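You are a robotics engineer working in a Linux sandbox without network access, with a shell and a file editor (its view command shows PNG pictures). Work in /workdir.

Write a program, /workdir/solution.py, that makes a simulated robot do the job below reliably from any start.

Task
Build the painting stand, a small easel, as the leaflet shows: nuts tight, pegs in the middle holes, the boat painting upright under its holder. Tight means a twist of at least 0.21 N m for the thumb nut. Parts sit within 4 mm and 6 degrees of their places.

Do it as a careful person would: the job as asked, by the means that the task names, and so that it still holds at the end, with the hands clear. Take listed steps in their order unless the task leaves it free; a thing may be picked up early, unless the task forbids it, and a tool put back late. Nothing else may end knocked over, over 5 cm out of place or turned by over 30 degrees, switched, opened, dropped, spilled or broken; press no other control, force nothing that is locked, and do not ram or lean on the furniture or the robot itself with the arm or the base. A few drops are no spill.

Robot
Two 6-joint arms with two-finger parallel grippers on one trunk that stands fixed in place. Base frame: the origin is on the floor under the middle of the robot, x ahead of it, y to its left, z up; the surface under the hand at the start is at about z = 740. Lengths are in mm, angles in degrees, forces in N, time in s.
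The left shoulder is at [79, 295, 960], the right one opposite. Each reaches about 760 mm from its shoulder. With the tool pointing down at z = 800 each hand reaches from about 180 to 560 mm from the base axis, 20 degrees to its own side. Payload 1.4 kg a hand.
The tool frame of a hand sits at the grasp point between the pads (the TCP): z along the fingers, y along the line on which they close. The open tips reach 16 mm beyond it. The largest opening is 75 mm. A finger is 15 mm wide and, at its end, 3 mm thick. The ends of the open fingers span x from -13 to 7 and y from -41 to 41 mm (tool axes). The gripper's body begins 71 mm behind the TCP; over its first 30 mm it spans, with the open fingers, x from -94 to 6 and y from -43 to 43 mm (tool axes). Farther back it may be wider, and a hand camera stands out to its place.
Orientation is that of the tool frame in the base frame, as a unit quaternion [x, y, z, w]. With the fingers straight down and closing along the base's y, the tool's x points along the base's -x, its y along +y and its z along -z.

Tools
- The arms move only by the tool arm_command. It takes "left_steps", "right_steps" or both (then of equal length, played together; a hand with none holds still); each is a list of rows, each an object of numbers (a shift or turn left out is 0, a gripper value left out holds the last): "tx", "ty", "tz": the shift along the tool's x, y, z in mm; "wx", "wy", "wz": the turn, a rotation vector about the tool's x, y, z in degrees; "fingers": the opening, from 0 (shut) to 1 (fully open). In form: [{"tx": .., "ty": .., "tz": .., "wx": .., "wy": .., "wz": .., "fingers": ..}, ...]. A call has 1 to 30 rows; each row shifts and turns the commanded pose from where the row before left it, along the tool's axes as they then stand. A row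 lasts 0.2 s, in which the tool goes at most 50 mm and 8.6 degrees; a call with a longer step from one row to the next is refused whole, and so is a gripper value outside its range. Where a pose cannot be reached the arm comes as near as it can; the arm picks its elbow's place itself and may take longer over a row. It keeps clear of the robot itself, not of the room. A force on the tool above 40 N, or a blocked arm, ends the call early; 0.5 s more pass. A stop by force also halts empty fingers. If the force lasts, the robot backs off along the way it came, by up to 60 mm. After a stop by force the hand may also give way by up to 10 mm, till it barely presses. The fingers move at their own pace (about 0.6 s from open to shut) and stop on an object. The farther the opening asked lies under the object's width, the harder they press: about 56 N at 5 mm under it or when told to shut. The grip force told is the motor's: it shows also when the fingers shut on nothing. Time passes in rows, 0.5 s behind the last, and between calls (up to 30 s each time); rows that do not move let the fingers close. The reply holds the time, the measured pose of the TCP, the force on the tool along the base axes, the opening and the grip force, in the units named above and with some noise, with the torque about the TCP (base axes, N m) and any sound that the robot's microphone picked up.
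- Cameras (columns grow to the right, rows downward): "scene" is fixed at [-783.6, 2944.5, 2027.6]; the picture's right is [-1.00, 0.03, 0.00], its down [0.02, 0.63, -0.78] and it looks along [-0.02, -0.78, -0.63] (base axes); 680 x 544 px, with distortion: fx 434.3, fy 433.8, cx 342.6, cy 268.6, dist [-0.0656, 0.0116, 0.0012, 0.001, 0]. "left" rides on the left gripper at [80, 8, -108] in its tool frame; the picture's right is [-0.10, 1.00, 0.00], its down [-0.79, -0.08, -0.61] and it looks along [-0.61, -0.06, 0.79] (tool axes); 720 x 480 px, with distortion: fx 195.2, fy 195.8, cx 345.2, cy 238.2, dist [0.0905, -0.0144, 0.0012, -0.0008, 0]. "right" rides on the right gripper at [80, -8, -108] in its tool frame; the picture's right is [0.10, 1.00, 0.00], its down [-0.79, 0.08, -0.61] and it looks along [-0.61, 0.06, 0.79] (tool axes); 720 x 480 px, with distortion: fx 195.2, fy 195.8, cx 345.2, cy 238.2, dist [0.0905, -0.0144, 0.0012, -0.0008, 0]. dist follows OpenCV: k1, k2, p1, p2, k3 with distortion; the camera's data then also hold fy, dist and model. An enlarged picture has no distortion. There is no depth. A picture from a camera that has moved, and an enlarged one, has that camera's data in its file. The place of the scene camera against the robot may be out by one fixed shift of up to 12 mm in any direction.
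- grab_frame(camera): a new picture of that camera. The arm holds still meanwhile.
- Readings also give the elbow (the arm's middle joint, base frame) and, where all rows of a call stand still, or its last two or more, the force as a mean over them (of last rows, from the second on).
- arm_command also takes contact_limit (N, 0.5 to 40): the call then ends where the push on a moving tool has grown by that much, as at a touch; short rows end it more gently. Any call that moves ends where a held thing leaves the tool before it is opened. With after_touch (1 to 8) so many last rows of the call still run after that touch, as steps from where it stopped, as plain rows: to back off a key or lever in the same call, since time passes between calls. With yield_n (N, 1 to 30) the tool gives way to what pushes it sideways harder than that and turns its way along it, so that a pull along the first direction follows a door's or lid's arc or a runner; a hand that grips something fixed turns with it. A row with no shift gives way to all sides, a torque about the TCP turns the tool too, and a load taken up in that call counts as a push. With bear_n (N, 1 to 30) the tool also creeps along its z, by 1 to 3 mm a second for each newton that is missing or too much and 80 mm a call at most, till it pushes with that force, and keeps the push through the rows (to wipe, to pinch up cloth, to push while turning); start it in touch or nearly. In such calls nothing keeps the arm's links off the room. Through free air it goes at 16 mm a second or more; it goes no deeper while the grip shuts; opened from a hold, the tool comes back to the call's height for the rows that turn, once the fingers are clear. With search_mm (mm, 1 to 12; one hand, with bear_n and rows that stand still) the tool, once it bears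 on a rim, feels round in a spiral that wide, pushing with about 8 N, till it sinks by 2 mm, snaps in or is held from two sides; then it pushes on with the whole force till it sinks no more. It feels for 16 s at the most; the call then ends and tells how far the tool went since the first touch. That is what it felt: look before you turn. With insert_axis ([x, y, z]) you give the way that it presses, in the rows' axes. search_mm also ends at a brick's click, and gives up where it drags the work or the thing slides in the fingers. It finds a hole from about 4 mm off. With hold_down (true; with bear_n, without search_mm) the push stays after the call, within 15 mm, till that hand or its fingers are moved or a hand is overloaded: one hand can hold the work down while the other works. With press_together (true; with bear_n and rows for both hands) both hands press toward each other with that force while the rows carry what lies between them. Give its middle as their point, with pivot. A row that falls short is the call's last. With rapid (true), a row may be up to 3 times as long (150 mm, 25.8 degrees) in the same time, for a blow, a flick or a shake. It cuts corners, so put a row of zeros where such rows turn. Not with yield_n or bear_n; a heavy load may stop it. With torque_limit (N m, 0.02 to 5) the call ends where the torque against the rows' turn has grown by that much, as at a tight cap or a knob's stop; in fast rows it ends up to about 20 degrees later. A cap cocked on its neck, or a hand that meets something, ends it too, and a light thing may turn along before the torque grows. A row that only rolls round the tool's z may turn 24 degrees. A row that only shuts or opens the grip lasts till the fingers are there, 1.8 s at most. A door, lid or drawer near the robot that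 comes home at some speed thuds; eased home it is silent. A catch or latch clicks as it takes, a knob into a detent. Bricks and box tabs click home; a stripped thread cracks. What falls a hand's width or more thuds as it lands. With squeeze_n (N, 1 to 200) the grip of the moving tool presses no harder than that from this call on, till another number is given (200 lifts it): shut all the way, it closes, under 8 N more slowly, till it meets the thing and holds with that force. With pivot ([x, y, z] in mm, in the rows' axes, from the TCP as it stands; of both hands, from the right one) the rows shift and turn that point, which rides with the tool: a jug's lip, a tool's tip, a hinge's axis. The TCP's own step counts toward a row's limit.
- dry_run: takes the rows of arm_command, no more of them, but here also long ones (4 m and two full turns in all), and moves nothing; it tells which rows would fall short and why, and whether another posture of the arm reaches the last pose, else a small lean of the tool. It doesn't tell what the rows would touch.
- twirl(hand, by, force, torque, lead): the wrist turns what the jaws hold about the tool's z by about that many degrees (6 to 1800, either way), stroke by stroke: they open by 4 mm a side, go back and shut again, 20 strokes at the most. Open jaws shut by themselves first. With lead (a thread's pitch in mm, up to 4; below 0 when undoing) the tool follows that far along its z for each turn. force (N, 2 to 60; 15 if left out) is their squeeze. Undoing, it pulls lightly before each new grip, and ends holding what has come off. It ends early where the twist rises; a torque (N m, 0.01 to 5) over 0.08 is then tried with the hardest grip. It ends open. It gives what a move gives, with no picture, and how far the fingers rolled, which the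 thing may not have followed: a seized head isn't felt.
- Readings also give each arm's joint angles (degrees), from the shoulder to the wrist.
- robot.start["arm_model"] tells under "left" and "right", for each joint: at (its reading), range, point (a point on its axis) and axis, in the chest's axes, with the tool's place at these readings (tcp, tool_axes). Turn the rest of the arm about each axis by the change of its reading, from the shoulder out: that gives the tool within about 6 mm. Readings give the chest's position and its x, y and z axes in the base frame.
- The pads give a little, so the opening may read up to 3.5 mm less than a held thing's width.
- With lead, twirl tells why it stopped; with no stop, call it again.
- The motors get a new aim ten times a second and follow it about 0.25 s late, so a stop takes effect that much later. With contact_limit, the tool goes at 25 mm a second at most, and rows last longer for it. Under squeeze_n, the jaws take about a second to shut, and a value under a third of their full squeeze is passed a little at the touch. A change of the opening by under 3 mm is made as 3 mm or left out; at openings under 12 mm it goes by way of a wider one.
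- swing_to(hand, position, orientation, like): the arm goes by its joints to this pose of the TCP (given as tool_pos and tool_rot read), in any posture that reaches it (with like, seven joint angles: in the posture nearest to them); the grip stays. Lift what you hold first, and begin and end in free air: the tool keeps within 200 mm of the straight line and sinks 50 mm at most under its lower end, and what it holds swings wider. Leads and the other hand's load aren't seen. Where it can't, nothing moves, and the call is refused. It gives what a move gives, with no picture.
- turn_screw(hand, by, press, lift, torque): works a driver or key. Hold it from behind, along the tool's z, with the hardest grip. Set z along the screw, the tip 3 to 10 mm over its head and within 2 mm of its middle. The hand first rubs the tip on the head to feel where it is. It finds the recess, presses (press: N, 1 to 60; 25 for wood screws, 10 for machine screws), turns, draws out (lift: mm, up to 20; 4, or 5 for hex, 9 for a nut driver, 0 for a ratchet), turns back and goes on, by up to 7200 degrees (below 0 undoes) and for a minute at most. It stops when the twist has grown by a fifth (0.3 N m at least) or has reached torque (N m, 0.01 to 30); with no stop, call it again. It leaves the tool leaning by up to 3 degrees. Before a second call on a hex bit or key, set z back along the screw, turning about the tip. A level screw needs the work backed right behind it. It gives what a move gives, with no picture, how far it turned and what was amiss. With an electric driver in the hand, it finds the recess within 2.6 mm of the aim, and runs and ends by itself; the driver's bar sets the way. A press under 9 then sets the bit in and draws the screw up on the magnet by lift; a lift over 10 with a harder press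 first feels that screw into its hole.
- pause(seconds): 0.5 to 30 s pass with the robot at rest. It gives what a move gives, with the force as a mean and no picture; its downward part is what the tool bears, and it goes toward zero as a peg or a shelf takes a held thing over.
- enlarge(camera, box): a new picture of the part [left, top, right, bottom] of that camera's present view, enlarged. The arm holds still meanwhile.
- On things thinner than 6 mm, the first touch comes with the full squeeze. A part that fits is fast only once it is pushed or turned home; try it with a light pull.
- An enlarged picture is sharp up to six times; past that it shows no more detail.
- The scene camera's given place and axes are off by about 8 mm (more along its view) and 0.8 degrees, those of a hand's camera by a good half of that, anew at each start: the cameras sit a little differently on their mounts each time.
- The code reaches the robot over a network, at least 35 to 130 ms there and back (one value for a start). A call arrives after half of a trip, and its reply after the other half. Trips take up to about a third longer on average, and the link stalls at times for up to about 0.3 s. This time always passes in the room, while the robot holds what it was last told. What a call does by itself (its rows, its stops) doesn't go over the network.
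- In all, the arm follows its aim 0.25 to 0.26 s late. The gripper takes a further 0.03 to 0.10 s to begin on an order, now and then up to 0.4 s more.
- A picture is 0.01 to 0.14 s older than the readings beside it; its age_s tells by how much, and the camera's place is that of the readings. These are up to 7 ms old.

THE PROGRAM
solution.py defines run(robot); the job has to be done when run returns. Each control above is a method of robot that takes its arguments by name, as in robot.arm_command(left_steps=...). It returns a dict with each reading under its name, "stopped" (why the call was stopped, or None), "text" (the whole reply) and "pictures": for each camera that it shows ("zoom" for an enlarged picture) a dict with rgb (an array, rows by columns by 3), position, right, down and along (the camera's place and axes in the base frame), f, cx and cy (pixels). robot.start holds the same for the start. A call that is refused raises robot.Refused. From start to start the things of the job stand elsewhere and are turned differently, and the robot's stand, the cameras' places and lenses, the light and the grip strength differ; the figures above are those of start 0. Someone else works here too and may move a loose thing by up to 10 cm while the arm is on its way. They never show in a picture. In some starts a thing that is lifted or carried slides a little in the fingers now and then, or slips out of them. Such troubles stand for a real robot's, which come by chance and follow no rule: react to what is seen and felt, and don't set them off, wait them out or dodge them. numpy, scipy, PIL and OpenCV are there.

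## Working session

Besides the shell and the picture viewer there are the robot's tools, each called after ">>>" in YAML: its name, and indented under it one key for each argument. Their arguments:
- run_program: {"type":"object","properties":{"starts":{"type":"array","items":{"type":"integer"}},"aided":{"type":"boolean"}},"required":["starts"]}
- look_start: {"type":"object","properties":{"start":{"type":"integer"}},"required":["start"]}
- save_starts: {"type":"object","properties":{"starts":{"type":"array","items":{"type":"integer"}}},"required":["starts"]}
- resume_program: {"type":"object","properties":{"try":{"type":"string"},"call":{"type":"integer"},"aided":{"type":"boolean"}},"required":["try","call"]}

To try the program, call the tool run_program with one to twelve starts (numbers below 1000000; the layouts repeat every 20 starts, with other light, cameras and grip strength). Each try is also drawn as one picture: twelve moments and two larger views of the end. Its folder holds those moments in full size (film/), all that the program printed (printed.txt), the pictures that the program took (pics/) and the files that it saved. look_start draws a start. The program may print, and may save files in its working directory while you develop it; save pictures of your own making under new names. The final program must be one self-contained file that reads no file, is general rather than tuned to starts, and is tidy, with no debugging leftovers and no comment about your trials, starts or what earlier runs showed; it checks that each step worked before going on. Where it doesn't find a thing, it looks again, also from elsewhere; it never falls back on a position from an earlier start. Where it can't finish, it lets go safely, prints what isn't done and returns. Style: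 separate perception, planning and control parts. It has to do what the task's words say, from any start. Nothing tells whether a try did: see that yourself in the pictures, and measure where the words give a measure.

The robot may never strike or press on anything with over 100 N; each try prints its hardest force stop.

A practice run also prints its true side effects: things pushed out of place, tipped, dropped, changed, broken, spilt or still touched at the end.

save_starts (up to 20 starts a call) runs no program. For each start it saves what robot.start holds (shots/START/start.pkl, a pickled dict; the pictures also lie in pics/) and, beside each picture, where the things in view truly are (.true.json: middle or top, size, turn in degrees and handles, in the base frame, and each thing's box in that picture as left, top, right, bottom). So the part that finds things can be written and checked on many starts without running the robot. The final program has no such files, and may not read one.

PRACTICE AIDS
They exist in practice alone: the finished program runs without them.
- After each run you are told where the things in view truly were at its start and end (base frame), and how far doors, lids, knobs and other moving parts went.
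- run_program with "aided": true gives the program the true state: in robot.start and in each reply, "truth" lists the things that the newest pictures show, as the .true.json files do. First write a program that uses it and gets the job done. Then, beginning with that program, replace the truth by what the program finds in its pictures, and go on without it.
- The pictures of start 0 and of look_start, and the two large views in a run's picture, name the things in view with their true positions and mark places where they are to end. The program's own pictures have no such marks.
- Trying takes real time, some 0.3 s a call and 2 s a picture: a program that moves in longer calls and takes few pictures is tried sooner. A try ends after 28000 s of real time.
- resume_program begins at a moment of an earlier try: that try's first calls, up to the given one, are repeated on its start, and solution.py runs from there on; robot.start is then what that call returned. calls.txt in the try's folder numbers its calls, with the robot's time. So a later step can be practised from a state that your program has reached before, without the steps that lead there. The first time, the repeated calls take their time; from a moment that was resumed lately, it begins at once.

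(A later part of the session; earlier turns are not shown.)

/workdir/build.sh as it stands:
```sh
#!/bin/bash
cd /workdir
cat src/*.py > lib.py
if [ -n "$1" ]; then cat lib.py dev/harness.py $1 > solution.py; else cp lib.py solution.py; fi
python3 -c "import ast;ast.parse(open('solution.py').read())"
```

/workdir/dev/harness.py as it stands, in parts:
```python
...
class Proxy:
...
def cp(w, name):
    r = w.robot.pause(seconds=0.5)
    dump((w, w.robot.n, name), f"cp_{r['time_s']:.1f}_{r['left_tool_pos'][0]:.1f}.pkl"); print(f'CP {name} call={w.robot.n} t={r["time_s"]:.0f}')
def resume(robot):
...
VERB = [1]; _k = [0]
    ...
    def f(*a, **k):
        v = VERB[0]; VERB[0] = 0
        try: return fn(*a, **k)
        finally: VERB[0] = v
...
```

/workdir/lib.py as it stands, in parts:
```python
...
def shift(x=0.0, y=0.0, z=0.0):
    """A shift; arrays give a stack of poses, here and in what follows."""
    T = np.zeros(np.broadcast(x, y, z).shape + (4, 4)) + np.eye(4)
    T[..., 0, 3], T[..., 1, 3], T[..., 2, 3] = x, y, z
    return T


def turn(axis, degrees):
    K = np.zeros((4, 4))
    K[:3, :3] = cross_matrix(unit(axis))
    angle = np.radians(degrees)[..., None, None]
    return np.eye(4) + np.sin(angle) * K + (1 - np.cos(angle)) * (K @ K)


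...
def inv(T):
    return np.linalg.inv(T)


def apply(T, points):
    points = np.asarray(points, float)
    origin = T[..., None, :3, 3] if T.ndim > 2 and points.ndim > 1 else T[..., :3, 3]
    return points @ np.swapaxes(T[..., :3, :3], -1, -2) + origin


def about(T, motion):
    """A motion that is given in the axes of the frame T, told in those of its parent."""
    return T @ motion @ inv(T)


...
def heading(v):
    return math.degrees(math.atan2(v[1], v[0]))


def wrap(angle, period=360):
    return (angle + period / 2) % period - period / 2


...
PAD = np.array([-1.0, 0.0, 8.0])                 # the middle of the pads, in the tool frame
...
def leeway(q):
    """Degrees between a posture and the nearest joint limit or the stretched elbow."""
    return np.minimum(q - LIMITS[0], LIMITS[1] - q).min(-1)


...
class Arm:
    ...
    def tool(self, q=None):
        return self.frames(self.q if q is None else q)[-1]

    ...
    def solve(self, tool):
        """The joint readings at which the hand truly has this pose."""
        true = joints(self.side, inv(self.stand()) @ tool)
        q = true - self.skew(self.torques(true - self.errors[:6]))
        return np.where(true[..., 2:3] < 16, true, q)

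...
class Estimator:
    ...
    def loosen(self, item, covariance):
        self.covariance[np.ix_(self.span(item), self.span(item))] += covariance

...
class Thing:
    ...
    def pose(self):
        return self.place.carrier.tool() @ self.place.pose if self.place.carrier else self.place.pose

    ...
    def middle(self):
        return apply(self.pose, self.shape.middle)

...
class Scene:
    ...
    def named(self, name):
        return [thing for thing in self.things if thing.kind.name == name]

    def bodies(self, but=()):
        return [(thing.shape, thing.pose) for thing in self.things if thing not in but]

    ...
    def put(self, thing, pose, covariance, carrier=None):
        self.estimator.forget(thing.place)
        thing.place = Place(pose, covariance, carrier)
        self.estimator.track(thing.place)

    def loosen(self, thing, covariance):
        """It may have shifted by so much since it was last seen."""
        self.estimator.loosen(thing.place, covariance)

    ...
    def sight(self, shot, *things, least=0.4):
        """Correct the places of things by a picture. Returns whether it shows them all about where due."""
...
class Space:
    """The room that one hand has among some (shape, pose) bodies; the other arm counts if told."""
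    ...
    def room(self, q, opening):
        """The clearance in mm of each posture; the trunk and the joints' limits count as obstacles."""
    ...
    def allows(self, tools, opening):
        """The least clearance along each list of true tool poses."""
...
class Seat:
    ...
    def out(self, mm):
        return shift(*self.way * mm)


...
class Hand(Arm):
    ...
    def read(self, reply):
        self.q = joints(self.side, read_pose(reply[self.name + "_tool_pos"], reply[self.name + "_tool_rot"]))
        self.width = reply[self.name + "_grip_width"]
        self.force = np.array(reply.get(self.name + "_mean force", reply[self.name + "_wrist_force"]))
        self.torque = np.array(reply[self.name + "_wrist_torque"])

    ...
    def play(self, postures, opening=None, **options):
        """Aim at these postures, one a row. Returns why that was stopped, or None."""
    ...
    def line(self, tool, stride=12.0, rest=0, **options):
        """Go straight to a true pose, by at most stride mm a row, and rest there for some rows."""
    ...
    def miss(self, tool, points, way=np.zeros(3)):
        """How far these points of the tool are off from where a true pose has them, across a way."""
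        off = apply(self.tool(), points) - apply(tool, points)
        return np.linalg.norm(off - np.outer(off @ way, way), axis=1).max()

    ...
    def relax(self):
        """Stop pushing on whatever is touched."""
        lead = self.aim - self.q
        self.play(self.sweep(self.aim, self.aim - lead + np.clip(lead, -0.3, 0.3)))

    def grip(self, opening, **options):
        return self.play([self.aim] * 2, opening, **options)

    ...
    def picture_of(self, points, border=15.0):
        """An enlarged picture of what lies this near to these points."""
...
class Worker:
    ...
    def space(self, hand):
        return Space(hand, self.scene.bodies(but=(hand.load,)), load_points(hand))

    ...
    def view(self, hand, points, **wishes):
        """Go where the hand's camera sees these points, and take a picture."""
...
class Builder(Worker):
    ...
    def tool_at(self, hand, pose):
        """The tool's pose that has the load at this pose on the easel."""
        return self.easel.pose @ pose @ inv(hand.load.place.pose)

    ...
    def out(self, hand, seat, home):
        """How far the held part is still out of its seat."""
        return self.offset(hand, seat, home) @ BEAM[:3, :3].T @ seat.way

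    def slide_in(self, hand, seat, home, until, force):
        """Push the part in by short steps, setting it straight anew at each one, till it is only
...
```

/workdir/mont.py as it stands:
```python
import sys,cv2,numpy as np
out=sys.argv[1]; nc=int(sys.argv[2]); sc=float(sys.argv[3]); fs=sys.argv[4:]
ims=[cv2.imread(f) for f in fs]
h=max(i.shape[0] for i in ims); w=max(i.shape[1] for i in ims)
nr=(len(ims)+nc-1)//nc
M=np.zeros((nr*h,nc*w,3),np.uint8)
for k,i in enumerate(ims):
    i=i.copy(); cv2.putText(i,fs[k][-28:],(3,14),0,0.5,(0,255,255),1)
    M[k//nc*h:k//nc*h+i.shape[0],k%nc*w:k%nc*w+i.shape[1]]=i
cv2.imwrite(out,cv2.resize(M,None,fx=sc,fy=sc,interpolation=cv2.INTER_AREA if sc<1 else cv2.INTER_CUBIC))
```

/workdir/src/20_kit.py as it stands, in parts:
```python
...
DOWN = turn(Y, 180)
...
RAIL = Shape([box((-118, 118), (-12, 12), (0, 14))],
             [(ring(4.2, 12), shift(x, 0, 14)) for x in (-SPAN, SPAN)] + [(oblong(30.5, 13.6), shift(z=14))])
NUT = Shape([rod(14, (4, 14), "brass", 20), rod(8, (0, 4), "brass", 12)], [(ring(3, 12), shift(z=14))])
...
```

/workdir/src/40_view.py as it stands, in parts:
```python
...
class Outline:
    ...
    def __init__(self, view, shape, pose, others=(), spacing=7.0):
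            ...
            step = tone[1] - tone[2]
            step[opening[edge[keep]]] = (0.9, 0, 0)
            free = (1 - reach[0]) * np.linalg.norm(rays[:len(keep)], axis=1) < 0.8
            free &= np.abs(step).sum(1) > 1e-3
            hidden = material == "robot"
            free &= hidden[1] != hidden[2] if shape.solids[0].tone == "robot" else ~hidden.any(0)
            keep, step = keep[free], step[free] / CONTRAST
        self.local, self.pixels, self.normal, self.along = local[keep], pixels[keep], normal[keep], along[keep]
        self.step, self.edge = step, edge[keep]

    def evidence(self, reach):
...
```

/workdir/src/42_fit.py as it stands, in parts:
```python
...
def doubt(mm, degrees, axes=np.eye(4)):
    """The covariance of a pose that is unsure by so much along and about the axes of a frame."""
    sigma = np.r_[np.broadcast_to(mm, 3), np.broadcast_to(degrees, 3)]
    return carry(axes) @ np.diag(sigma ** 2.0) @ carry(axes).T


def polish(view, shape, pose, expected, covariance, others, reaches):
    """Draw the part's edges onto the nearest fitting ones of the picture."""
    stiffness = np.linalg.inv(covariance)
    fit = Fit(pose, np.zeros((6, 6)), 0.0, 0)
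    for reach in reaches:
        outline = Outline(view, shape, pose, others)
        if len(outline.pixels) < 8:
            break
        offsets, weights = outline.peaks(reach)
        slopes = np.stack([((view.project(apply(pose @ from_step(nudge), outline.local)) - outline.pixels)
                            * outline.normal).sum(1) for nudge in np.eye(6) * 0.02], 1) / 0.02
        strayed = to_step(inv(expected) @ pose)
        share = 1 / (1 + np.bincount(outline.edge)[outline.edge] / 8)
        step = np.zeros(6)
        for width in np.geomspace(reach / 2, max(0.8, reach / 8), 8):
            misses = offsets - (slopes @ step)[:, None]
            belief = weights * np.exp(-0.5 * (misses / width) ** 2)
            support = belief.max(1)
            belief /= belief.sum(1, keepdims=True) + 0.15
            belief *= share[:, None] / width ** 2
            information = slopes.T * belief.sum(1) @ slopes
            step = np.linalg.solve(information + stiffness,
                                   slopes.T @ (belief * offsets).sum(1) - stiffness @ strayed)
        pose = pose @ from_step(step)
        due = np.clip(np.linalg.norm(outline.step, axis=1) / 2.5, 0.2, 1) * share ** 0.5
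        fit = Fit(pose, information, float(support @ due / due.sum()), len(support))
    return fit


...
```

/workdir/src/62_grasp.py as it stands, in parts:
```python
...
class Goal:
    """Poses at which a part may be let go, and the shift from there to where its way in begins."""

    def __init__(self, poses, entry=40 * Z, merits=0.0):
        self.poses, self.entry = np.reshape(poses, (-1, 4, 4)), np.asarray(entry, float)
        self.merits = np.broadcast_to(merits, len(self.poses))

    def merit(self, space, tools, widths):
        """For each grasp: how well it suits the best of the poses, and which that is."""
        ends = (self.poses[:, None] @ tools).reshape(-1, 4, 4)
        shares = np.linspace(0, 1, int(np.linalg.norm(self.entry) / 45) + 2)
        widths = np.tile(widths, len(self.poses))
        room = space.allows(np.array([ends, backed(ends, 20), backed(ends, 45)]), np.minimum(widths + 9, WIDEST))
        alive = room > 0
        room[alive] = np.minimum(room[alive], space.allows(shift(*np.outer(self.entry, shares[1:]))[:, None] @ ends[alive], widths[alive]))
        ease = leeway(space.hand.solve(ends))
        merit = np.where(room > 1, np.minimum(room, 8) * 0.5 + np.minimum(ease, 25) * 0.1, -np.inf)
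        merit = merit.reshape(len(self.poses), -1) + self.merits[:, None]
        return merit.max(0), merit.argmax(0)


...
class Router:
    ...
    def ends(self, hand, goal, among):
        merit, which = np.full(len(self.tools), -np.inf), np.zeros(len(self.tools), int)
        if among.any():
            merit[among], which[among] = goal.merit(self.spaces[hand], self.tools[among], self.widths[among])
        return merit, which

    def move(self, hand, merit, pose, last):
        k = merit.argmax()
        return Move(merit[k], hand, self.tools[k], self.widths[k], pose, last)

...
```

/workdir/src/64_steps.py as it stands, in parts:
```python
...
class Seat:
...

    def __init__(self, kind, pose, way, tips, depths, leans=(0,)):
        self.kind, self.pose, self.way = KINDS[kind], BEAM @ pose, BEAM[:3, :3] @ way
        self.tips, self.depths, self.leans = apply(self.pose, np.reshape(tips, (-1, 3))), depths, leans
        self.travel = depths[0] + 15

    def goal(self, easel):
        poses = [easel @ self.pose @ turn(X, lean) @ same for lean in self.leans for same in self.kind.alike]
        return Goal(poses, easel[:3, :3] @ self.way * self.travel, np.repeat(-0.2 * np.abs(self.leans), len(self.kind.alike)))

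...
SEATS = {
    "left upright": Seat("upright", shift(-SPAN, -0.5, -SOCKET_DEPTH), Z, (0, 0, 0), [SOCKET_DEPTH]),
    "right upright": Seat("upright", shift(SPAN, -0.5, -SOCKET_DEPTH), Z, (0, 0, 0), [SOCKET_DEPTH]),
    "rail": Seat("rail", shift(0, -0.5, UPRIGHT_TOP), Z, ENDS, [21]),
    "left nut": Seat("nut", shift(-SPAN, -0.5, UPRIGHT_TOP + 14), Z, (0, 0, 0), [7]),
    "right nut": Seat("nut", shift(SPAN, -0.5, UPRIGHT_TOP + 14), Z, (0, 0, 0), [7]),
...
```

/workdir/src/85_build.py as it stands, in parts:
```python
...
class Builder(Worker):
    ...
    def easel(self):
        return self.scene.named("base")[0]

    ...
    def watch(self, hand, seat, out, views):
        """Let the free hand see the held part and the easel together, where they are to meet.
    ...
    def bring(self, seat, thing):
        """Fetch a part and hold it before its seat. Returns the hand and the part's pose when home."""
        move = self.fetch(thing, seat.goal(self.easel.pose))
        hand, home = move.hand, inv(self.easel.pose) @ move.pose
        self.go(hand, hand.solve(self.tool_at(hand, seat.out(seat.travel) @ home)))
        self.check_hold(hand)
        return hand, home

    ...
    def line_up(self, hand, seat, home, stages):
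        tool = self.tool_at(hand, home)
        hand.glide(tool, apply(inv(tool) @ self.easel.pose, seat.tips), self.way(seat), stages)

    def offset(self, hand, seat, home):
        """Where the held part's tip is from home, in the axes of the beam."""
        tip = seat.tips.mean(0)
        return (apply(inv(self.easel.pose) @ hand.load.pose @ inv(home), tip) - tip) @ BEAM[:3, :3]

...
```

```bash
cd /workdir && python3 - <<'E'
s=open('src/62_grasp.py').read()
s=s.replace('''    """Poses at which a part may be let go, and the shift from there to where its way in begins."""

    def __init__(self, poses, entry=40 * Z, merits=0.0):
        self.poses, self.entry = np.reshape(poses, (-1, 4, 4)), np.asarray(entry, float)
''','''    """Poses at which a part may be let go, the shift from there to where its way in begins,
    and by how much it is turned on its way in."""

    def __init__(self, poses, entry=40 * Z, merits=0.0, twist=0):
        self.poses, self.entry, self.twist = np.reshape(poses, (-1, 4, 4)), np.asarray(entry, float), twist
''')
s=s.replace('''        alive = room > 0
        room[alive] = np.minimum(room[alive], space.allows(shift(*np.outer(self.entry, shares[1:]))[:, None] @ ends[alive], widths[alive]))
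''','''        turned = [(self.poses[:, None] @ turn(Z, angle) @ tools).reshape(-1, 4, 4) for angle in range(0, self.twist + 1, 30)]
        way = np.array(turned[1:] + [shift(*self.entry * share) @ turned[-1] for share in shares[1:]])
        alive = room > 0
        room[alive] = np.minimum(room[alive], space.allows(way[:, alive], widths[alive]))
''')
open('src/62_grasp.py','w').write(s)
s=open('src/64_steps.py').read()
s=s.replace("leans=(0,)):","leans=(0,), twist=0):").replace("self.travel = depths[0] + 15","self.travel, self.twist = depths[0] + 15, twist")
s=s.replace("""        return Goal(poses, easel[:3, :3] @ self.way * self.travel, np.repeat(-0.2 * np.abs(self.leans), len(self.kind.alike)))""",
"""        merits = np.repeat(-0.2 * np.abs(self.leans), len(self.kind.alike))
        return Goal(poses, easel[:3, :3] @ self.way * self.travel, merits, self.twist)""")
s=s.replace("Z, (0, 0, 0), [7]),","Z, (0, 0, 0), [7], twist=90),")
open('src/64_steps.py','w').write(s)
s=open('src/85_build.py').read()
s=s.replace("""        hand, home = move.hand, inv(self.easel.pose) @ move.pose
""","""        hand, home = move.hand, inv(self.easel.pose) @ move.pose @ turn(Z, seat.twist)
""")
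open('src/85_build.py','w').write(s)
E
cat > dev/t8.py <<'E'
def run(robot):
    R,w,name=resume(robot)
    seat=SEATS['left nut']; d=7
    VERB[0]=2
    nut=max(w.scene.named('nut'),key=lambda t:t.middle[1])
    hand,home=w.bring(seat,nut)
    w.line_up(hand,seat,home,(d+10,))
    w.scene.sight(hand.picture_of(np.vstack([nut.corners,apply(w.easel.pose,seat.tips)]),45),w.easel,nut)
    w.watch(hand,seat,d+5,2)
    w.line_up(hand,seat,home,(d+6,d+3))
    w.home=home; print(w.offset(hand,seat,home), hand.q, hand.force, hand.torque)
    print([t for t in (R.truth or []) if 'nut' in str(t)])
    cp(w,'nut hover')
E
./build.sh dev/t8.py
```

```text
(no output)
```

>>> resume_program:
  try: "021_start4"
  call: 198
  aided: true

```text
start 4: the program ran to its end; ended at 409 s after 43 calls; force stops 0; side effects: easel nut0 is still touched; picture: runs/022_start4/film.png
truly, at the start (base frame, mm): easel base middle [406.0, 44.0, 775.0], turned 98.0 degrees; easel upright middle [278.0, 350.0, 749.0], turned 1.0 degrees; ledge peg middle [298.0, -162.0, 758.0], turned -87.0 degrees; easel upright middle [323.0, 343.0, 749.0], turned 2.0 degrees; ledge peg middle [301.0, -223.0, 758.0], turned -87.0 degrees; easel mast middle [204.0, 387.0, 746.0], turned 3.0 degrees; cross rail middle [375.0, 340.0, 747.0], turned -92.0 degrees; canvas ledge middle [460.0, 343.0, 755.0], turned -93.0 degrees; canvas holder middle [256.0, -371.0, 751.0], turned 89.0 degrees; boat painting middle [498.0, -240.0, 836.0], turned -101.0 degrees; thumb nut middle [218.0, 152.0, 747.0], turned -11.0 degrees; thumb nut middle [401.0, -287.0, 747.0], turned -65.0 degrees; peg rest middle [295.0, -192.0, 749.0], turned -87.0 degrees; slotted rest middle [498.0, -240.0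, 755.0], turned -101.0 degrees; leaflet middle [690.0, 331.0, 873.0], turned -81.0 degrees
truly, at the end (base frame, mm): easel base middle [412.0, 23.0, 775.0], turned -100.0 degrees; easel upright middle [395.0, -76.0, 871.0], turned 80.0 degrees; ledge peg middle [298.0, -162.0, 758.0], turned -87.0 degrees; easel upright middle [428.0, 122.0, 871.0], turned 80.0 degrees; ledge peg middle [301.0, -223.0, 758.0], turned -87.0 degrees; easel mast middle [204.0, 387.0, 746.0], turned 3.0 degrees; cross rail middle [424.0, 21.0, 962.0], turned -99.0 degrees; canvas ledge middle [460.0, 343.0, 755.0], turned -93.0 degrees; canvas holder middle [256.0, -371.0, 751.0], turned 89.0 degrees; boat painting middle [498.0, -240.0, 836.0], turned -101.0 degrees; thumb nut middle [441.0, 120.0, 984.0], turned 64.0 degrees; thumb nut middle [401.0, -287.0, 747.0], turned -65.0 degrees; leaflet middle [690.0, 331.0, 873.0], turned -81.0 degrees; peg rest middle [295.0, -192.0, 749.0], turned -87.0 degrees; slotted rest middle [498.0, -240.0, 755.0], turned -101.0 degrees
resume 021_start4/cp_333.2_386.9.pkl 0
take nut left m=8.2 last=False at [216.8 146.5 761.4] z=[-1.5  0.9 -9.8] w=28.0
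  s1 l nut 0.66/103 [-1.5  2.2  0.2 -0.4 -0.5  5.3] x3 
  s2 l nut* 0.73/95 [ 0.8 -0.3  0.1  0.1 -0.6  1. ] x1 
  width 26.3
  s3 l nut* 0.69/95 [ 0.1 -0.  -0.1 -0.1 -0.4  0.5] x0 
  s4 l nut 0.66/100 [ 0.5 -0.5  0.6 -0.4 -0.7  1.3] x2 
take nut left m=7.3 last=True at [318.5 265.8 759.7] z=[ 2.6 -4.3 -8.6] w=28.0
  s5 l nut 0.69/97 [ 1.  -0.7 -0.7 -0.4 -0.5  0.2] x2 
  s6 l nut* 0.68/82 [ 0.7 -1.   0.8 -0.1 -0.4  0.1] x0 
  width 26.4
  s7 l nut* 0.82/90 [ 0.3 -0.7 -1.7 -2.1 -0.9  0.4] x1 
  s8 l base 0.39/163 [-0.8  3.4 -1.9  0.2 -0.2  0.3] nut* 0.84/67 [-0.  -0.  -0.1 -0.1  0.1  0.1] x0 NO
  s9 r base 0.36/336 [-3.8  0.4 -0.5  0.2 -0.3  0.1] nut* 0.31/56 [ 5.3 -0.3  0.5 -0.4  0.   0.1] x-1 NO
  s10 r base 0.57/278 [-2.6  5.3  0.9  0.  -0.3  0.1] nut* 0.44/57 [ 1.8 -1.8  2.8 -1.1 -0.1  0.1] x25 
  s11 r base 0.48/293 [-0.1  4.   1.1  0.1 -0.1  0.6] nut* 0.41/49 [-0.1 -1.8  1.8 -0.9 -0.1 -0. ] x11 
[-0.2 -0.5  9.3] [ 29.4  29.   62.6  74.8 108.1  48. ] [ 3.6 -1.7  1.2] [-0.  0.  0.]
[{'name': 'thumb nut', 'centre': [441.0, 120.0, 984.0], 'size': [28.0, 28.0, 14.0], 'yaw': 64.0, 'tilt': 9, 'foot_top_z': [974.0, 994.0]}, {'name': 'thumb nut', 'centre': [401.0, -287.0, 747.0], 'size': [28.0, 28.0, 14.0], 'yaw': -65.0, 'tilt': 0, 'foot_top_z': [740.0, 754.0]}]
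CP nut hover call=241 t=409
```

```bash
cd /workdir && python3 mont.py v/a.png 3 0.7 runs/022_start4/s{6,7,8,9,10,11}.jpg
```

```text
(no output)
```

View /workdir/v/a.png

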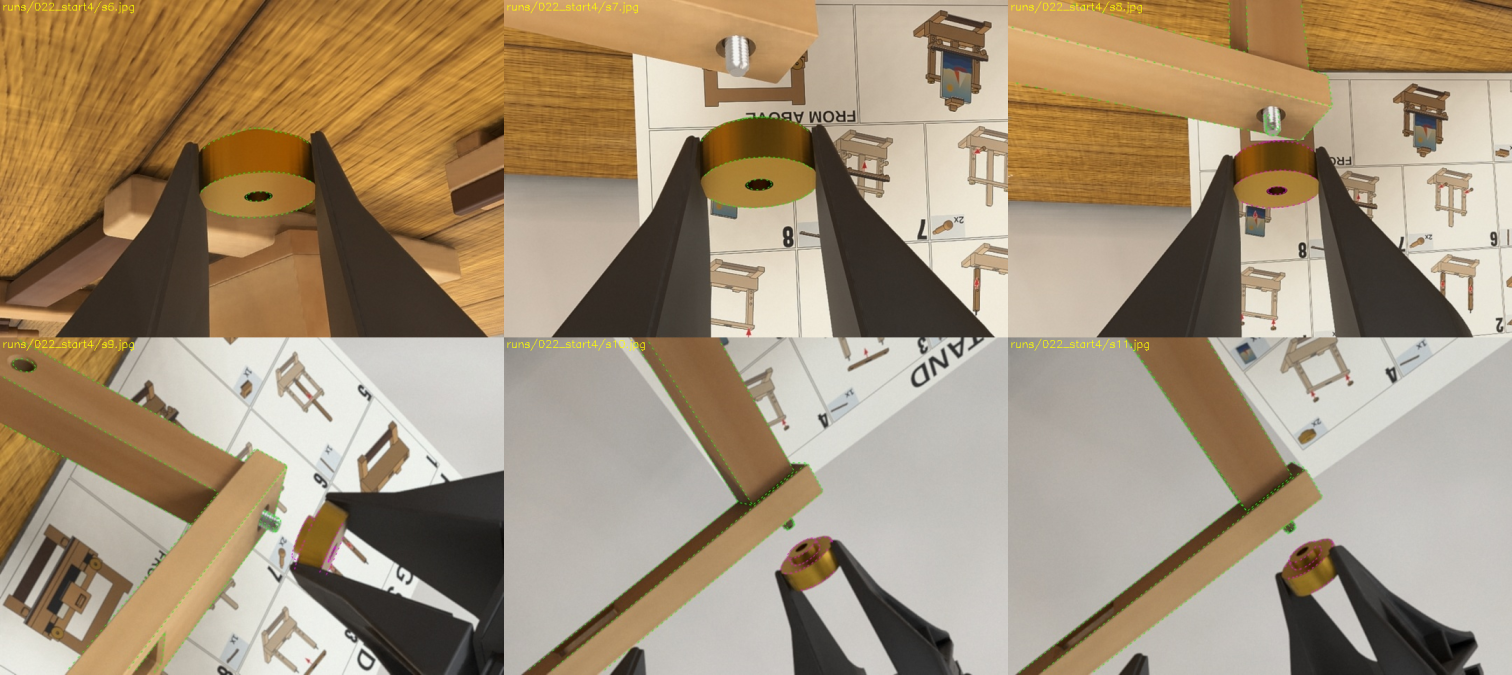

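```bash
cd /workdir && python3 - <<'E'
import cv2,numpy as np
a=cv2.imread('runs/022_start4/s8.jpg')[0:320,200:560]; b=cv2.imread('runs/022_start4/s9.jpg')[80:400,200:560]
cv2.imwrite('v/a.png',cv2.resize(np.hstack([a,b]),None,fx=2,fy=2,interpolation=cv2.INTER_CUBIC))
E
ls runs/022_start4/pics | tail -8
```

```text
269_zoom.json
269_zoom.png
271_zoom.json
271_zoom.png
274_zoom.json
274_zoom.png
276_zoom.json
276_zoom.png
```

View /workdir/v/a.png

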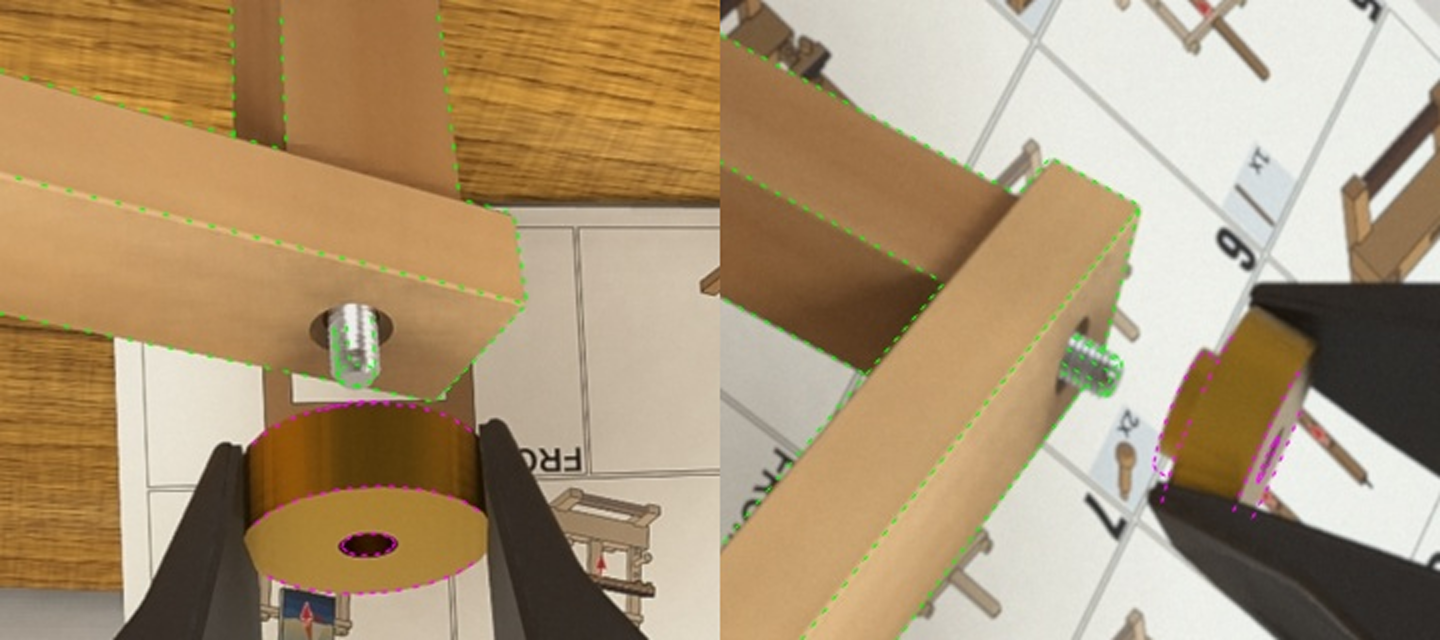

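```bash
cd /workdir && python3 - <<'E'
s=open('src/40_view.py').read()
s=s.replace("""        self.step, self.edge = step, edge[keep]
""","""        self.step, edge = step, edge[keep]
        self.share = np.minimum(length[edge] / spacing, 1) / (1 + np.bincount(edge)[edge] / 8)
""")
open('src/40_view.py','w').write(s)
s=open('src/42_fit.py').read()
s=s.replace("""        share = 1 / (1 + np.bincount(outline.edge)[outline.edge] / 8)
""","""        finest = max(0.8, reach / 8, 0.3 * view.f[0] / np.linalg.norm(apply(pose, outline.local) - view.pose[:3, 3], axis=1).mean())
""").replace("np.geomspace(reach / 2, max(0.8, reach / 8), 8)","np.geomspace(reach / 2, finest, 8)").replace("belief *= share[","belief *= outline.share[").replace("* share ** 0.5","* outline.share ** 0.7")
open('src/42_fit.py','w').write(s)
E
sed -i 's/(ring(4.2, 12), shift(x, 0, 14))/(ring(4.7, 12), shift(x, 0, 14))/' src/20_kit.py
cat > dev/t8.py <<'E'
def tn(R,w):
    t=[t for t in R.truth if t['name']=='thumb nut' and t['centre'][2]>800]
    return [(x['centre'],x['yaw'],x['tilt']) for x in t]
def run(robot):
    R,w,name=resume(robot)
    seat=SEATS['left nut']; d=7; hand=w.hands[0]; home=w.home; nut=hand.load
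    VERB[0]=2
    spot=apply(w.easel.pose,seat.tips)[0]
    w.scene.loosen(w.easel,doubt(2,.7,inv(w.easel.pose)@shift(*spot)))
    for a in (-90,0):
        w.line_up(hand,seat,home@turn(Z,a),(d+7,))
        w.scene.sight(hand.picture_of(np.vstack([nut.corners,spot]),45),w.easel,nut)
        print(w.offset(hand,seat,home@turn(Z,a)),hand.q)
    w.line_up(hand,seat,home,(d+5,d+2))
    print(w.slide_in(hand,seat,home,-5,4))
    w.scene.sight(hand.picture_of(np.vstack([nut.corners,spot]),45),w.easel,nut)
    print(w.offset(hand,seat,home),hand.q,tn(R,w))
    cp(w,'nut on')
    np.set_printoptions(precision=2)
    for a in range(15,106,15):
        o=w.out(hand,seat,home)
        hand.line(w.tool_at(hand,seat.out(o-.3)@home@turn(Z,-a)),rest=2)
        print(a,w.offset(hand,seat,home),hand.force,hand.torque,(hand.aim-hand.q),R.last.get('sound'))
    w.scene.sight(hand.picture_of(np.vstack([nut.corners,spot]),45),w.easel,nut)
    print(w.offset(hand,seat,home),hand.q,tn(R,w)); print(R.last['text'][:200])
    hand.relax(); hand.grip(38); hand.picture_of(np.vstack([nut.corners,spot]),45); print(tn(R,w))
    cp(w,'nut stroke')
E
./build.sh dev/t8.py
```

```text
(no output)
```

>>> resume_program:
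  try: "022_start4"
  call: 241
  aided: true

```text
start 4: the program ran to its end; ended at 451 s after 33 calls; force stops 0; side effects: none; picture: runs/023_start4/film.png
truly, at the start (base frame, mm): easel base middle [406.0, 44.0, 775.0], turned 98.0 degrees; easel upright middle [278.0, 350.0, 749.0], turned 1.0 degrees; ledge peg middle [298.0, -162.0, 758.0], turned -87.0 degrees; easel upright middle [323.0, 343.0, 749.0], turned 2.0 degrees; ledge peg middle [301.0, -223.0, 758.0], turned -87.0 degrees; easel mast middle [204.0, 387.0, 746.0], turned 3.0 degrees; cross rail middle [375.0, 340.0, 747.0], turned -92.0 degrees; canvas ledge middle [460.0, 343.0, 755.0], turned -93.0 degrees; canvas holder middle [256.0, -371.0, 751.0], turned 89.0 degrees; boat painting middle [498.0, -240.0, 836.0], turned -101.0 degrees; thumb nut middle [218.0, 152.0, 747.0], turned -11.0 degrees; thumb nut middle [401.0, -287.0, 747.0], turned -65.0 degrees; peg rest middle [295.0, -192.0, 749.0], turned -87.0 degrees; slotted rest middle [498.0, -240.0, 755.0], turned -101.0 degrees; leaflet middle [690.0, 331.0, 873.0], turned -81.0 degrees
truly, at the end (base frame, mm): easel base middle [412.0, 23.0, 775.0], turned -100.0 degrees; easel upright middle [395.0, -75.0, 871.0], turned 80.0 degrees; ledge peg middle [298.0, -162.0, 758.0], turned -87.0 degrees; easel upright middle [429.0, 122.0, 871.0], turned 80.0 degrees; ledge peg middle [301.0, -223.0, 758.0], turned -87.0 degrees; easel mast middle [204.0, 387.0, 746.0], turned 3.0 degrees; cross rail middle [425.0, 21.0, 962.0], turned -100.0 degrees; canvas ledge middle [460.0, 343.0, 755.0], turned -93.0 degrees; canvas holder middle [256.0, -371.0, 751.0], turned 89.0 degrees; boat painting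 middle [498.0, -240.0, 836.0], turned -101.0 degrees; thumb nut middle [445.0, 119.0, 981.0], turned -41.0 degrees; thumb nut middle [401.0, -287.0, 747.0], turned -65.0 degrees; leaflet middle [690.0, 331.0, 873.0], turned -81.0 degrees; peg rest middle [295.0, -192.0, 749.0], turned -87.0 degrees; slotted rest middle [498.0, -240.0, 755.0], turned -101.0 degrees
resume 022_start4/cp_409.2_438.4.pkl 0
  s1 l base 0.42/417 [ 1.8  0.2 -0.3  0.   0.2  0.2] nut* 0.85/73 [ 0.   0.4 -0.4  0.  -0.1  0. ] x2 
[-2.9 -0.8  9.6] [ 20.2  28.8  63.3  74.3  68.4 -44.6]
  s2 l base 0.54/150 [-1.3  2.9 -0.4  0.4 -0.1  0.1] nut* 0.93/71 [ 0.1 -0.2 -0.2 -0.   0.1  0. ] x7 
[ 0.3 -1.4 11.3] [ 29.6  29.7  60.8  76.2 108.3  48.4]
    [-0.6  0.9 10.5] [-6.9  3.2 -4.2]
    [-0.4  0.7  6.1] [ 6.4 -4.2  3.6]
    [-1.1 -0.1  6.2] [10.1 -7.6  6.5]
    [ 0.4 -0.7  5.5] [ 4.2 -2.2  5.3]
5.547449625646501
  s3 l base 0.64/140 [ 0.7  0.1 -0.2  0.4 -0.3  0.3] nut* 0.90/72 [-0.1  0.1  0.  -0.4 -0.   0. ] x7 
[ 0.1 -0.5  6. ] [ 29.7  28.1  64.7  73.  108.5  48.3] [([442.0, 119.0, 982.0], 64.0, 8)]
CP nut on call=262 t=435
15 [0.09 0.98 5.9 ] [ 5.07 -3.19  5.24] [0.11 0.12 0.05] [ 0.25  0.57  0.55 -0.38 -1.03 -0.13] None
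30 [0.15 0.93 5.6 ] [ 3.5 -2.3  4.6] [0.09 0.15 0.05] [ 0.23  0.46  0.65 -0.26 -1.12 -0.09] None
45 [-0.82  0.85  5.49] [-0.64 -0.86  1.3 ] [0.14 0.09 0.09] [ 0.46  0.54  0.53 -0.   -0.86  0.18] None
60 [0.63 0.17 5.3 ] [-2.19  0.42 -0.31] [ 0.07 -0.01  0.09] [ 0.36  1.01 -0.2   0.76 -1.   -0.13] None
75 [1.36 1.12 5.55] [-4.89  1.47 -1.18] [ 0.02 -0.08  0.06] [ 0.18  0.8   0.18  0.79 -1.13 -0.35] None
90 [0.72 0.88 5.54] [-1.29 -0.11  0.04] [ 0.05 -0.15  0.05] [ 0.18  0.72  0.3   0.9  -0.96 -0.21] None
105 [0.65 0.67 5.47] [-4.3   0.44 -1.19] [ 0.05 -0.12  0.05] [ 0.2   0.74  0.27  1.14 -0.79 -0.35] None
  s4 l base 0.51/378 [-0.61 -1.54  0.27  0.08  0.02 -0.36] nut* 0.88/73 [-0.09  0.32  0.07 -0.19 -0.07  0.04] x6 
[ 0.17 -0.45  5.47] [ 19.71  32.85  58.16  81.17  64.32 -60.86] [([443.0, 119.0, 982.0], -41.0, 8)]
3.45 times; it has an f, cx and cy of its own
[([445.0, 119.0, 981.0], -41.0, 8)]
CP nut stroke call=274 t=451
```

```bash
cd /workdir && f=$(ls runs/023_start4/pics/*.png | tail -1); python3 mont.py v/a.png 3 0.7 runs/023_start4/s{1,2,3,4}.jpg $f
```

```text
(no output)
```

View /workdir/v/a.png

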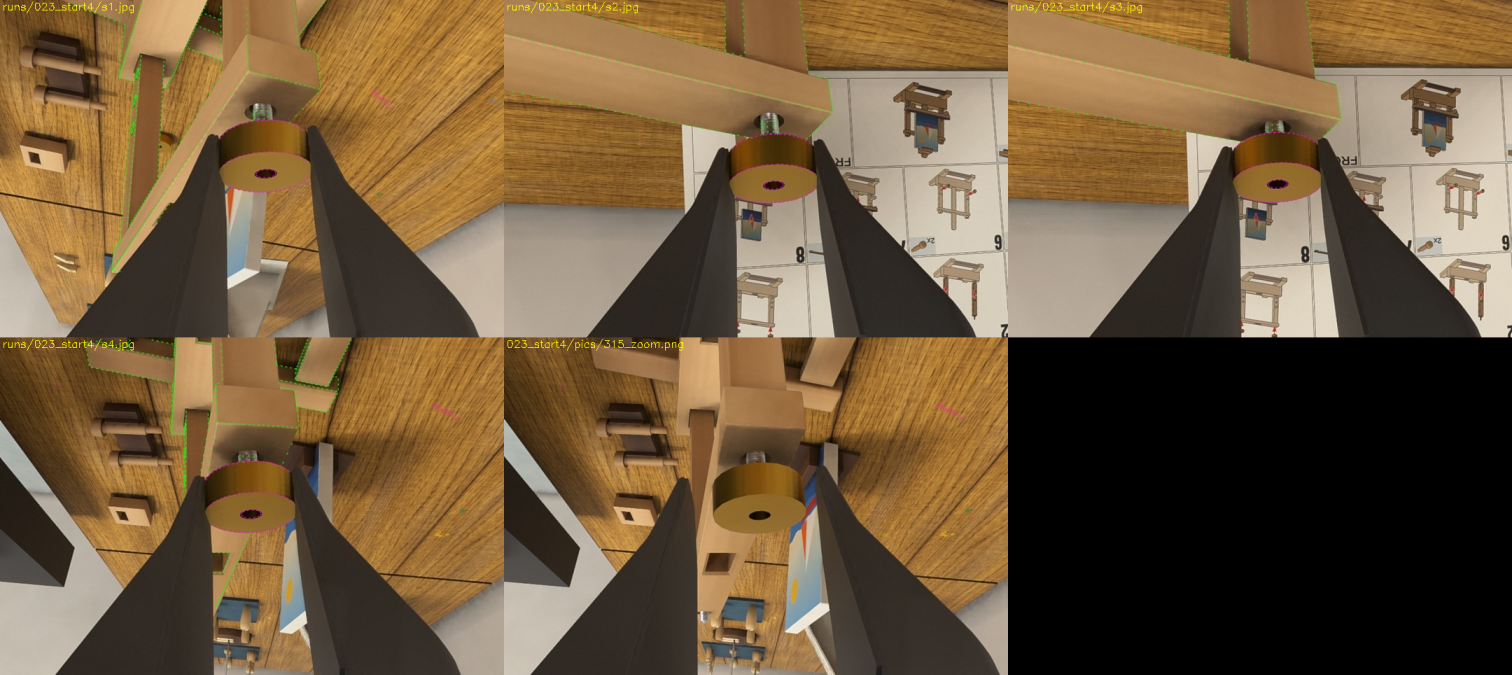

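```bash
cd /workdir && cat >> src/62_grasp.py <<'E'


def strokes(space, nut):
    """Tool poses that turn a nut at this pose as far clockwise as the arm allows in one grip."""
    angles, best = np.arange(360, -361, -7.5), []
    for tilt in (10, 16, 22, 28, 34):
        tools = nut @ turn(Z, angles) @ shift(z=6.5) @ turn(Y, -tilt) @ DOWN @ shift(-1, 0, -15)
        fine = (space.allows(tools[None], 40) > 1.5) & (leeway(space.hand.solve(tools)) > 5)
        runs = [list(run) for good, run in itertools.groupby(range(len(angles)), fine.__getitem__) if good]
        longest = max(runs, key=len, default=[])
        spare = max(len(longest) - 21, 0)
        longest = longest[spare // 2:][:21]
        if len(longest) > len(best) + 1:
            best = tools[longest]
    return best
E
cat > dev/t8.py <<'E'
def tn(R,w):
    t=[t for t in R.truth if t['name']=='thumb nut' and t['centre'][2]>800]
    return [(x['centre'],x['yaw']) for x in t]
def run(robot):
    R,w,name=resume(robot)
    seat=SEATS['left nut']; d=7; hand=w.hands[0]; home=w.home; nut=hand.load
    w.scene.put(nut,nut.pose,doubt(2.5,.5)); hand.load=None
    w.scene.loosen(w.easel,doubt(2,.5,inv(w.easel.pose)@shift(*nut.middle)))
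    w.scene.sight(hand.picture_of(nut.corners,45),w.easel,nut)
    np.set_printoptions(precision=2)
    P=w.easel.pose@home; 
    tools=strokes(Space(hand,w.scene.bodies(but=(nut,))),P@shift(z=1)); way=w.way(seat)
    print(len(tools),np.degrees(np.arccos(-tools[0][:3,2]@way)),hand.solve(tools[0]),hand.solve(tools[-1]))
    hand.line(tools[-1]); qs=hand.solve(tools)
    for k in range(24):
        hand.play(list(qs[::-1])+[qs[0]],38); a=hand.miss(tools[0],[PAD])
        hand.line(tools[0]); b=hand.miss(tools[0],[PAD])
        hand.grip(0,squeeze_n=25); t0=hand.torque@way; wd=hand.width
        st=hand.play(list(qs[1:]+np.clip(hand.aim-hand.q,-.6,.6)*0),torque_limit=0.17)
        t1=hand.torque@way; f=hand.force
        ang=heading((inv(P)@hand.tool())[:3,1])-heading((inv(P)@tools[0])[:3,1])
        if k%4==0 or st: hand.picture_of(nut.corners,45)
        print(k,f'{a:.1f} {b:.1f} w{wd} t{t0:.2f} {t1:.2f} ang {wrap(ang):.0f}',f.round(),tn(R,w) if k%4==0 or st else '')
        if st: print(R.last['text'][:100]); break
        hand.grip(38)
    w.tools=tools
    cp(w,'nut down')
E
./build.sh dev/t8.py
```

```text
(no output)
```

>>> resume_program:
  try: "023_start4"
  call: 274
  aided: true

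```text
start 4: the program ran to its end; ended at 676 s after 98 calls; force stops 0; side effects: easel nut0 is still touched; picture: runs/024_start4/film.png
truly, at the start (base frame, mm): easel base middle [406.0, 44.0, 775.0], turned 98.0 degrees; easel upright middle [278.0, 350.0, 749.0], turned 1.0 degrees; ledge peg middle [298.0, -162.0, 758.0], turned -87.0 degrees; easel upright middle [323.0, 343.0, 749.0], turned 2.0 degrees; ledge peg middle [301.0, -223.0, 758.0], turned -87.0 degrees; easel mast middle [204.0, 387.0, 746.0], turned 3.0 degrees; cross rail middle [375.0, 340.0, 747.0], turned -92.0 degrees; canvas ledge middle [460.0, 343.0, 755.0], turned -93.0 degrees; canvas holder middle [256.0, -371.0, 751.0], turned 89.0 degrees; boat painting middle [498.0, -240.0, 836.0], turned -101.0 degrees; thumb nut middle [218.0, 152.0, 747.0], turned -11.0 degrees; thumb nut middle [401.0, -287.0, 747.0], turned -65.0 degrees; peg rest middle [295.0, -192.0, 749.0], turned -87.0 degrees; slotted rest middle [498.0, -240.0, 755.0], turned -101.0 degrees; leaflet middle [690.0, 331.0, 873.0], turned -81.0 degrees
truly, at the end (base frame, mm): easel base middle [412.0, 23.0, 775.0], turned -100.0 degrees; easel upright middle [395.0, -75.0, 871.0], turned 80.0 degrees; ledge peg middle [298.0, -162.0, 758.0], turned -87.0 degrees; easel upright middle [428.0, 122.0, 871.0], turned 80.0 degrees; ledge peg middle [301.0, -223.0, 758.0], turned -87.0 degrees; easel mast middle [204.0, 387.0, 746.0], turned 3.0 degrees; cross rail middle [425.0, 21.0, 962.0], turned -99.0 degrees; canvas ledge middle [460.0, 343.0, 755.0], turned -93.0 degrees; canvas holder middle [256.0, -371.0, 751.0], turned 89.0 degrees; boat painting middle [498.0, -240.0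, 836.0], turned -101.0 degrees; thumb nut middle [442.0, 120.0, 976.0], turned 41.0 degrees; thumb nut middle [401.0, -287.0, 747.0], turned -65.0 degrees; leaflet middle [690.0, 331.0, 873.0], turned -81.0 degrees; peg rest middle [295.0, -192.0, 749.0], turned -87.0 degrees; slotted rest middle [498.0, -240.0, 755.0], turned -101.0 degrees
resume 023_start4/cp_450.8_445.1.pkl 1
  s1 l base 0.50/443 [-0.2  0.4  0.6 -0.1  0.  -0.3] nut 0.85/96 [ 2.2  0.   2.  -0.4 -0.   0. ] x2 
17 28.018232927076756 [ 30.45  33.4   57.36  81.31 113.05  64.33] [ 19.71  33.1   58.57  80.45  63.76 -61.04]
0 3.6 1.9 w26.6 t-0.01 0.08 ang -120 [-6.  1.  0.] [([444.0, 120.0, 981.0], -161.0)]
1 3.4 0.5 w26.6 t-0.03 0.13 ang -119 [ 1. -2. -0.] 
2 2.6 1.3 w26.6 t-0.02 0.14 ang -120 [ 0. -1. -2.] 
3 3.4 1.1 w26.6 t-0.00 0.05 ang -119 [-7.  1.  0.] 
4 3.2 0.7 w26.6 t-0.02 0.11 ang -120 [-7.  2.  0.] [([444.0, 119.0, 980.0], 81.0)]
5 2.9 0.4 w26.6 t0.02 0.08 ang -120 [-7.  1. -1.] 
6 2.6 1.3 w26.6 t0.02 0.03 ang -120 [-13.   3.  -1.] 
7 2.6 1.0 w26.6 t0.01 0.11 ang -120 [-10.   2.   0.] 
8 2.3 1.2 w26.6 t0.01 0.10 ang -120 [-10.   2.  -1.] [([444.0, 120.0, 979.0], -39.0)]
9 2.4 0.5 w26.6 t-0.01 0.14 ang -120 [12. -4.  4.] 
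10 2.5 1.0 w26.6 t-0.02 0.12 ang -120 [-14.   3.  -1.] 
11 3.0 1.7 w26.6 t0.00 0.11 ang -120 [-12.   3.  -2.] 
12 3.5 0.9 w26.6 t-0.03 0.06 ang -120 [-12.   2.  -1.] [([442.0, 120.0, 977.0], -158.0)]
13 3.1 1.3 w26.6 t0.03 0.13 ang -120 [-10.   1.  -0.] 
14 3.6 0.9 w26.6 t0.09 0.10 ang -120 [-6.  2. -4.] 
15 1.8 0.4 w26.5 t-0.06 0.13 ang -120 [-12.   3.  -1.] 
16 3.3 1.7 w26.6 t-0.05 0.09 ang -120 [-13.   3.  -1.] [([442.0, 120.0, 976.0], 83.0)]
  [370] stopped: stopped in row 7 (left hand): the torque grew by the amount asked; the commanded pose is now the measured one
17 1.9 1.4 w26.5 t0.00 -0.05 ang -42 [-0.  0. -1.] [([442.0, 120.0, 976.0], 41.0)]
3.35 times; it has an f, cx and cy of its own
CP nut down call=372 t=676
```

```bash
cd /workdir && cat > dev/t8.py <<'E'
def tn(R,w):
    t=[t for t in R.truth if t['name']=='thumb nut' and t['centre'][2]>800]
    return [(x['centre'],x['yaw']) for x in t],[x['yaw'] for x in R.truth if x['name']=='easel base']
def run(robot):
    R,w,name=resume(robot)
    seat=SEATS['left nut']; d=7; hand=w.hands[0]; home=w.home; nut=max(w.scene.named('nut'),key=lambda t:t.middle[2])
    np.set_printoptions(precision=2)
    P=w.easel.pose@home; way=w.way(seat)
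    hand.grip(0,squeeze_n=200)
    T0=hand.tool(); q0=hand.aim-hand.q
    for a in list(range(2,13,2))+list(range(16,61,5)):
        hand.play([hand.solve(about(P,turn(Z,-a))@T0)+q0]*3)
        ang=heading((inv(P)@hand.tool())[:3,1])-heading((inv(P)@T0)[:3,1])
        if a%3==0: hand.picture_of(nut.corners,45)
        print(a,f'ang {wrap(ang):.1f} t{hand.torque@way:.2f} tz{hand.torque@hand.tool()[:3,2]:.2f} lag{(hand.aim-hand.q)[5]:.2f}',hand.force.round(),R.last.get('sound') or '',tn(R,w) if a%3==0 else '')
    print(R.last.keys()); r=R.pause(seconds=1); print(r['text'])
E
./build.sh dev/t8.py
```

```text
(no output)
```

>>> resume_program:
  try: "024_start4"
  call: 372
  aided: true

```text
start 4: the program ran to its end; ended at 696 s after 22 calls; force stops 0; side effects: easel nut0 is still touched; picture: runs/025_start4/film.png
truly, at the start (base frame, mm): easel base middle [406.0, 44.0, 775.0], turned 98.0 degrees; easel upright middle [278.0, 350.0, 749.0], turned 1.0 degrees; ledge peg middle [298.0, -162.0, 758.0], turned -87.0 degrees; easel upright middle [323.0, 343.0, 749.0], turned 2.0 degrees; ledge peg middle [301.0, -223.0, 758.0], turned -87.0 degrees; easel mast middle [204.0, 387.0, 746.0], turned 3.0 degrees; cross rail middle [375.0, 340.0, 747.0], turned -92.0 degrees; canvas ledge middle [460.0, 343.0, 755.0], turned -93.0 degrees; canvas holder middle [256.0, -371.0, 751.0], turned 89.0 degrees; boat painting middle [498.0, -240.0, 836.0], turned -101.0 degrees; thumb nut middle [218.0, 152.0, 747.0], turned -11.0 degrees; thumb nut middle [401.0, -287.0, 747.0], turned -65.0 degrees; peg rest middle [295.0, -192.0, 749.0], turned -87.0 degrees; slotted rest middle [498.0, -240.0, 755.0], turned -101.0 degrees; leaflet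 middle [690.0, 331.0, 873.0], turned -81.0 degrees
truly, at the end (base frame, mm): easel base middle [408.0, 26.0, 775.0], turned -103.0 degrees; easel upright middle [386.0, -71.0, 871.0], turned 77.0 degrees; ledge peg middle [298.0, -162.0, 758.0], turned -87.0 degrees; easel upright middle [431.0, 124.0, 871.0], turned 76.0 degrees; ledge peg middle [301.0, -223.0, 758.0], turned -87.0 degrees; easel mast middle [204.0, 387.0, 746.0], turned 3.0 degrees; cross rail middle [421.0, 24.0, 962.0], turned -103.0 degrees; canvas ledge middle [460.0, 343.0, 755.0], turned -93.0 degrees; canvas holder middle [256.0, -371.0, 751.0], turned 89.0 degrees; boat painting middle [498.0, -240.0, 836.0], turned -101.0 degrees; thumb nut middle [445.0, 121.0, 976.0], turned 10.0 degrees; thumb nut middle [401.0, -287.0, 747.0], turned -65.0 degrees; leaflet middle [690.0, 331.0, 873.0], turned -81.0 degrees; peg rest middle [295.0, -192.0, 749.0], turned -87.0 degrees; slotted rest middle [498.0, -240.0, 755.0], turned -101.0 degrees
resume 024_start4/cp_675.7_440.6.pkl 0
2 ang -0.8 t0.16 tz-0.11 lag-1.19 [ 3. -3.  1.]  
4 ang -2.2 t0.22 tz-0.19 lag-1.86 [-1. -1. -1.]  
6 ang -4.4 t0.28 tz-0.25 lag-1.54 [ 1. -2. -0.]  ([([442.0, 120.0, 976.0], 37.0)], [-100.0])
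8 ang -6.2 t0.29 tz-0.24 lag-1.82 [ 1. -2.  1.]  
10 ang -8.1 t0.29 tz-0.26 lag-1.92 [ 1. -2.  1.]  
12 ang -9.5 t0.33 tz-0.28 lag-2.40 [ 1. -2.  1.]  ([([443.0, 120.0, 976.0], 32.0)], [-100.0])
16 ang -13.4 t0.37 tz-0.31 lag-2.51 [-1. -1.  0.]  
21 ang -18.1 t0.45 tz-0.36 lag-2.75 [ 4. -4.  3.]  ([([443.0, 121.0, 976.0], 23.0)], [-100.0])
26 ang -22.7 t0.50 tz-0.40 lag-3.27 [-6.  1. -4.]  
31 ang -27.5 t0.54 tz-0.45 lag-3.40 [-0. -2. -0.]  
36 ang -32.6 t0.57 tz-0.46 lag-3.17 [-7.  1. -4.]  ([([445.0, 122.0, 976.0], 11.0)], [-103.0])
41 ang -38.0 t0.51 tz-0.42 lag-2.84 [-3. -1. -2.]  
46 ang -43.3 t0.42 tz-0.34 lag-2.55 [-5.  1. -4.]  
51 ang -48.7 t0.32 tz-0.25 lag-2.03 [-7.  1. -4.]  ([([445.0, 121.0, 976.0], 9.0)], [-103.0])
56 ang -54.8 t0.18 tz-0.15 lag-0.99 [-1. -1.  0.]  
dict_keys(['stopped', 'text', 'time_s', 'left_tool_pos', 'left_tool_rot', 'left_wrist_force', 'left_mean force', 'left_wrist_torque', 'left_grip_width', 'left_gripper_force', 'left_joint angles', 'left_elbow', 'right_tool_pos', 'right_tool_rot', 'right_wrist_force', 'right_mean force', 'right_wrist_torque', 'right_grip_width', 'right_gripper_force', 'right_joint angles', 'right_elbow', "left joints allow a turn about the tool's z of", 'chest position', 'chest axes', 'truth', 'pictures'])
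time_s: 696.3
left_tool_pos: [444.4, 122.4, 995.9]
left_tool_rot: [0.483, 0.847, -0.141, 0.171]
left_wrist_force: [-0.3, 0.0, 0.4]
left_mean force: [0.41, -0.79, 0.42]
left_wrist_torque: [0.07, -0.02, 0.14]
left_grip_width: 26.4
left_gripper_force: 50.2
left_joint angles: [20.8, 25.6, 0.0, 69.8, 66.9, 71.2, -35.6]
left_elbow: [185.0, 251.9, 1198.1]
right_tool_pos: [285.2, 114.7, 979.6]
right_tool_rot: [0.198, 0.726, 0.25, 0.609]
right_wrist_force: [-0.2, -0.4, 0.1]
right_mean force: [0.15, -0.38, 0.07]
right_wrist_torque: [-0.02, 0.01, 0.03]
right_grip_width: 75.0
right_gripper_force: 0.0
right_joint angles: [79.3, 17.8, 0.0, 121.0, -25.0, 160.8, 60.3]
right_elbow: [78.8, -201.1, 1211.1]
chest position: [-0.2, 0.0, 959.9]
chest axes: [[1.0, 0.0, 0.0], [0.0, 1.0, 0.0], [0.0, 0.0, 1.0]]
```

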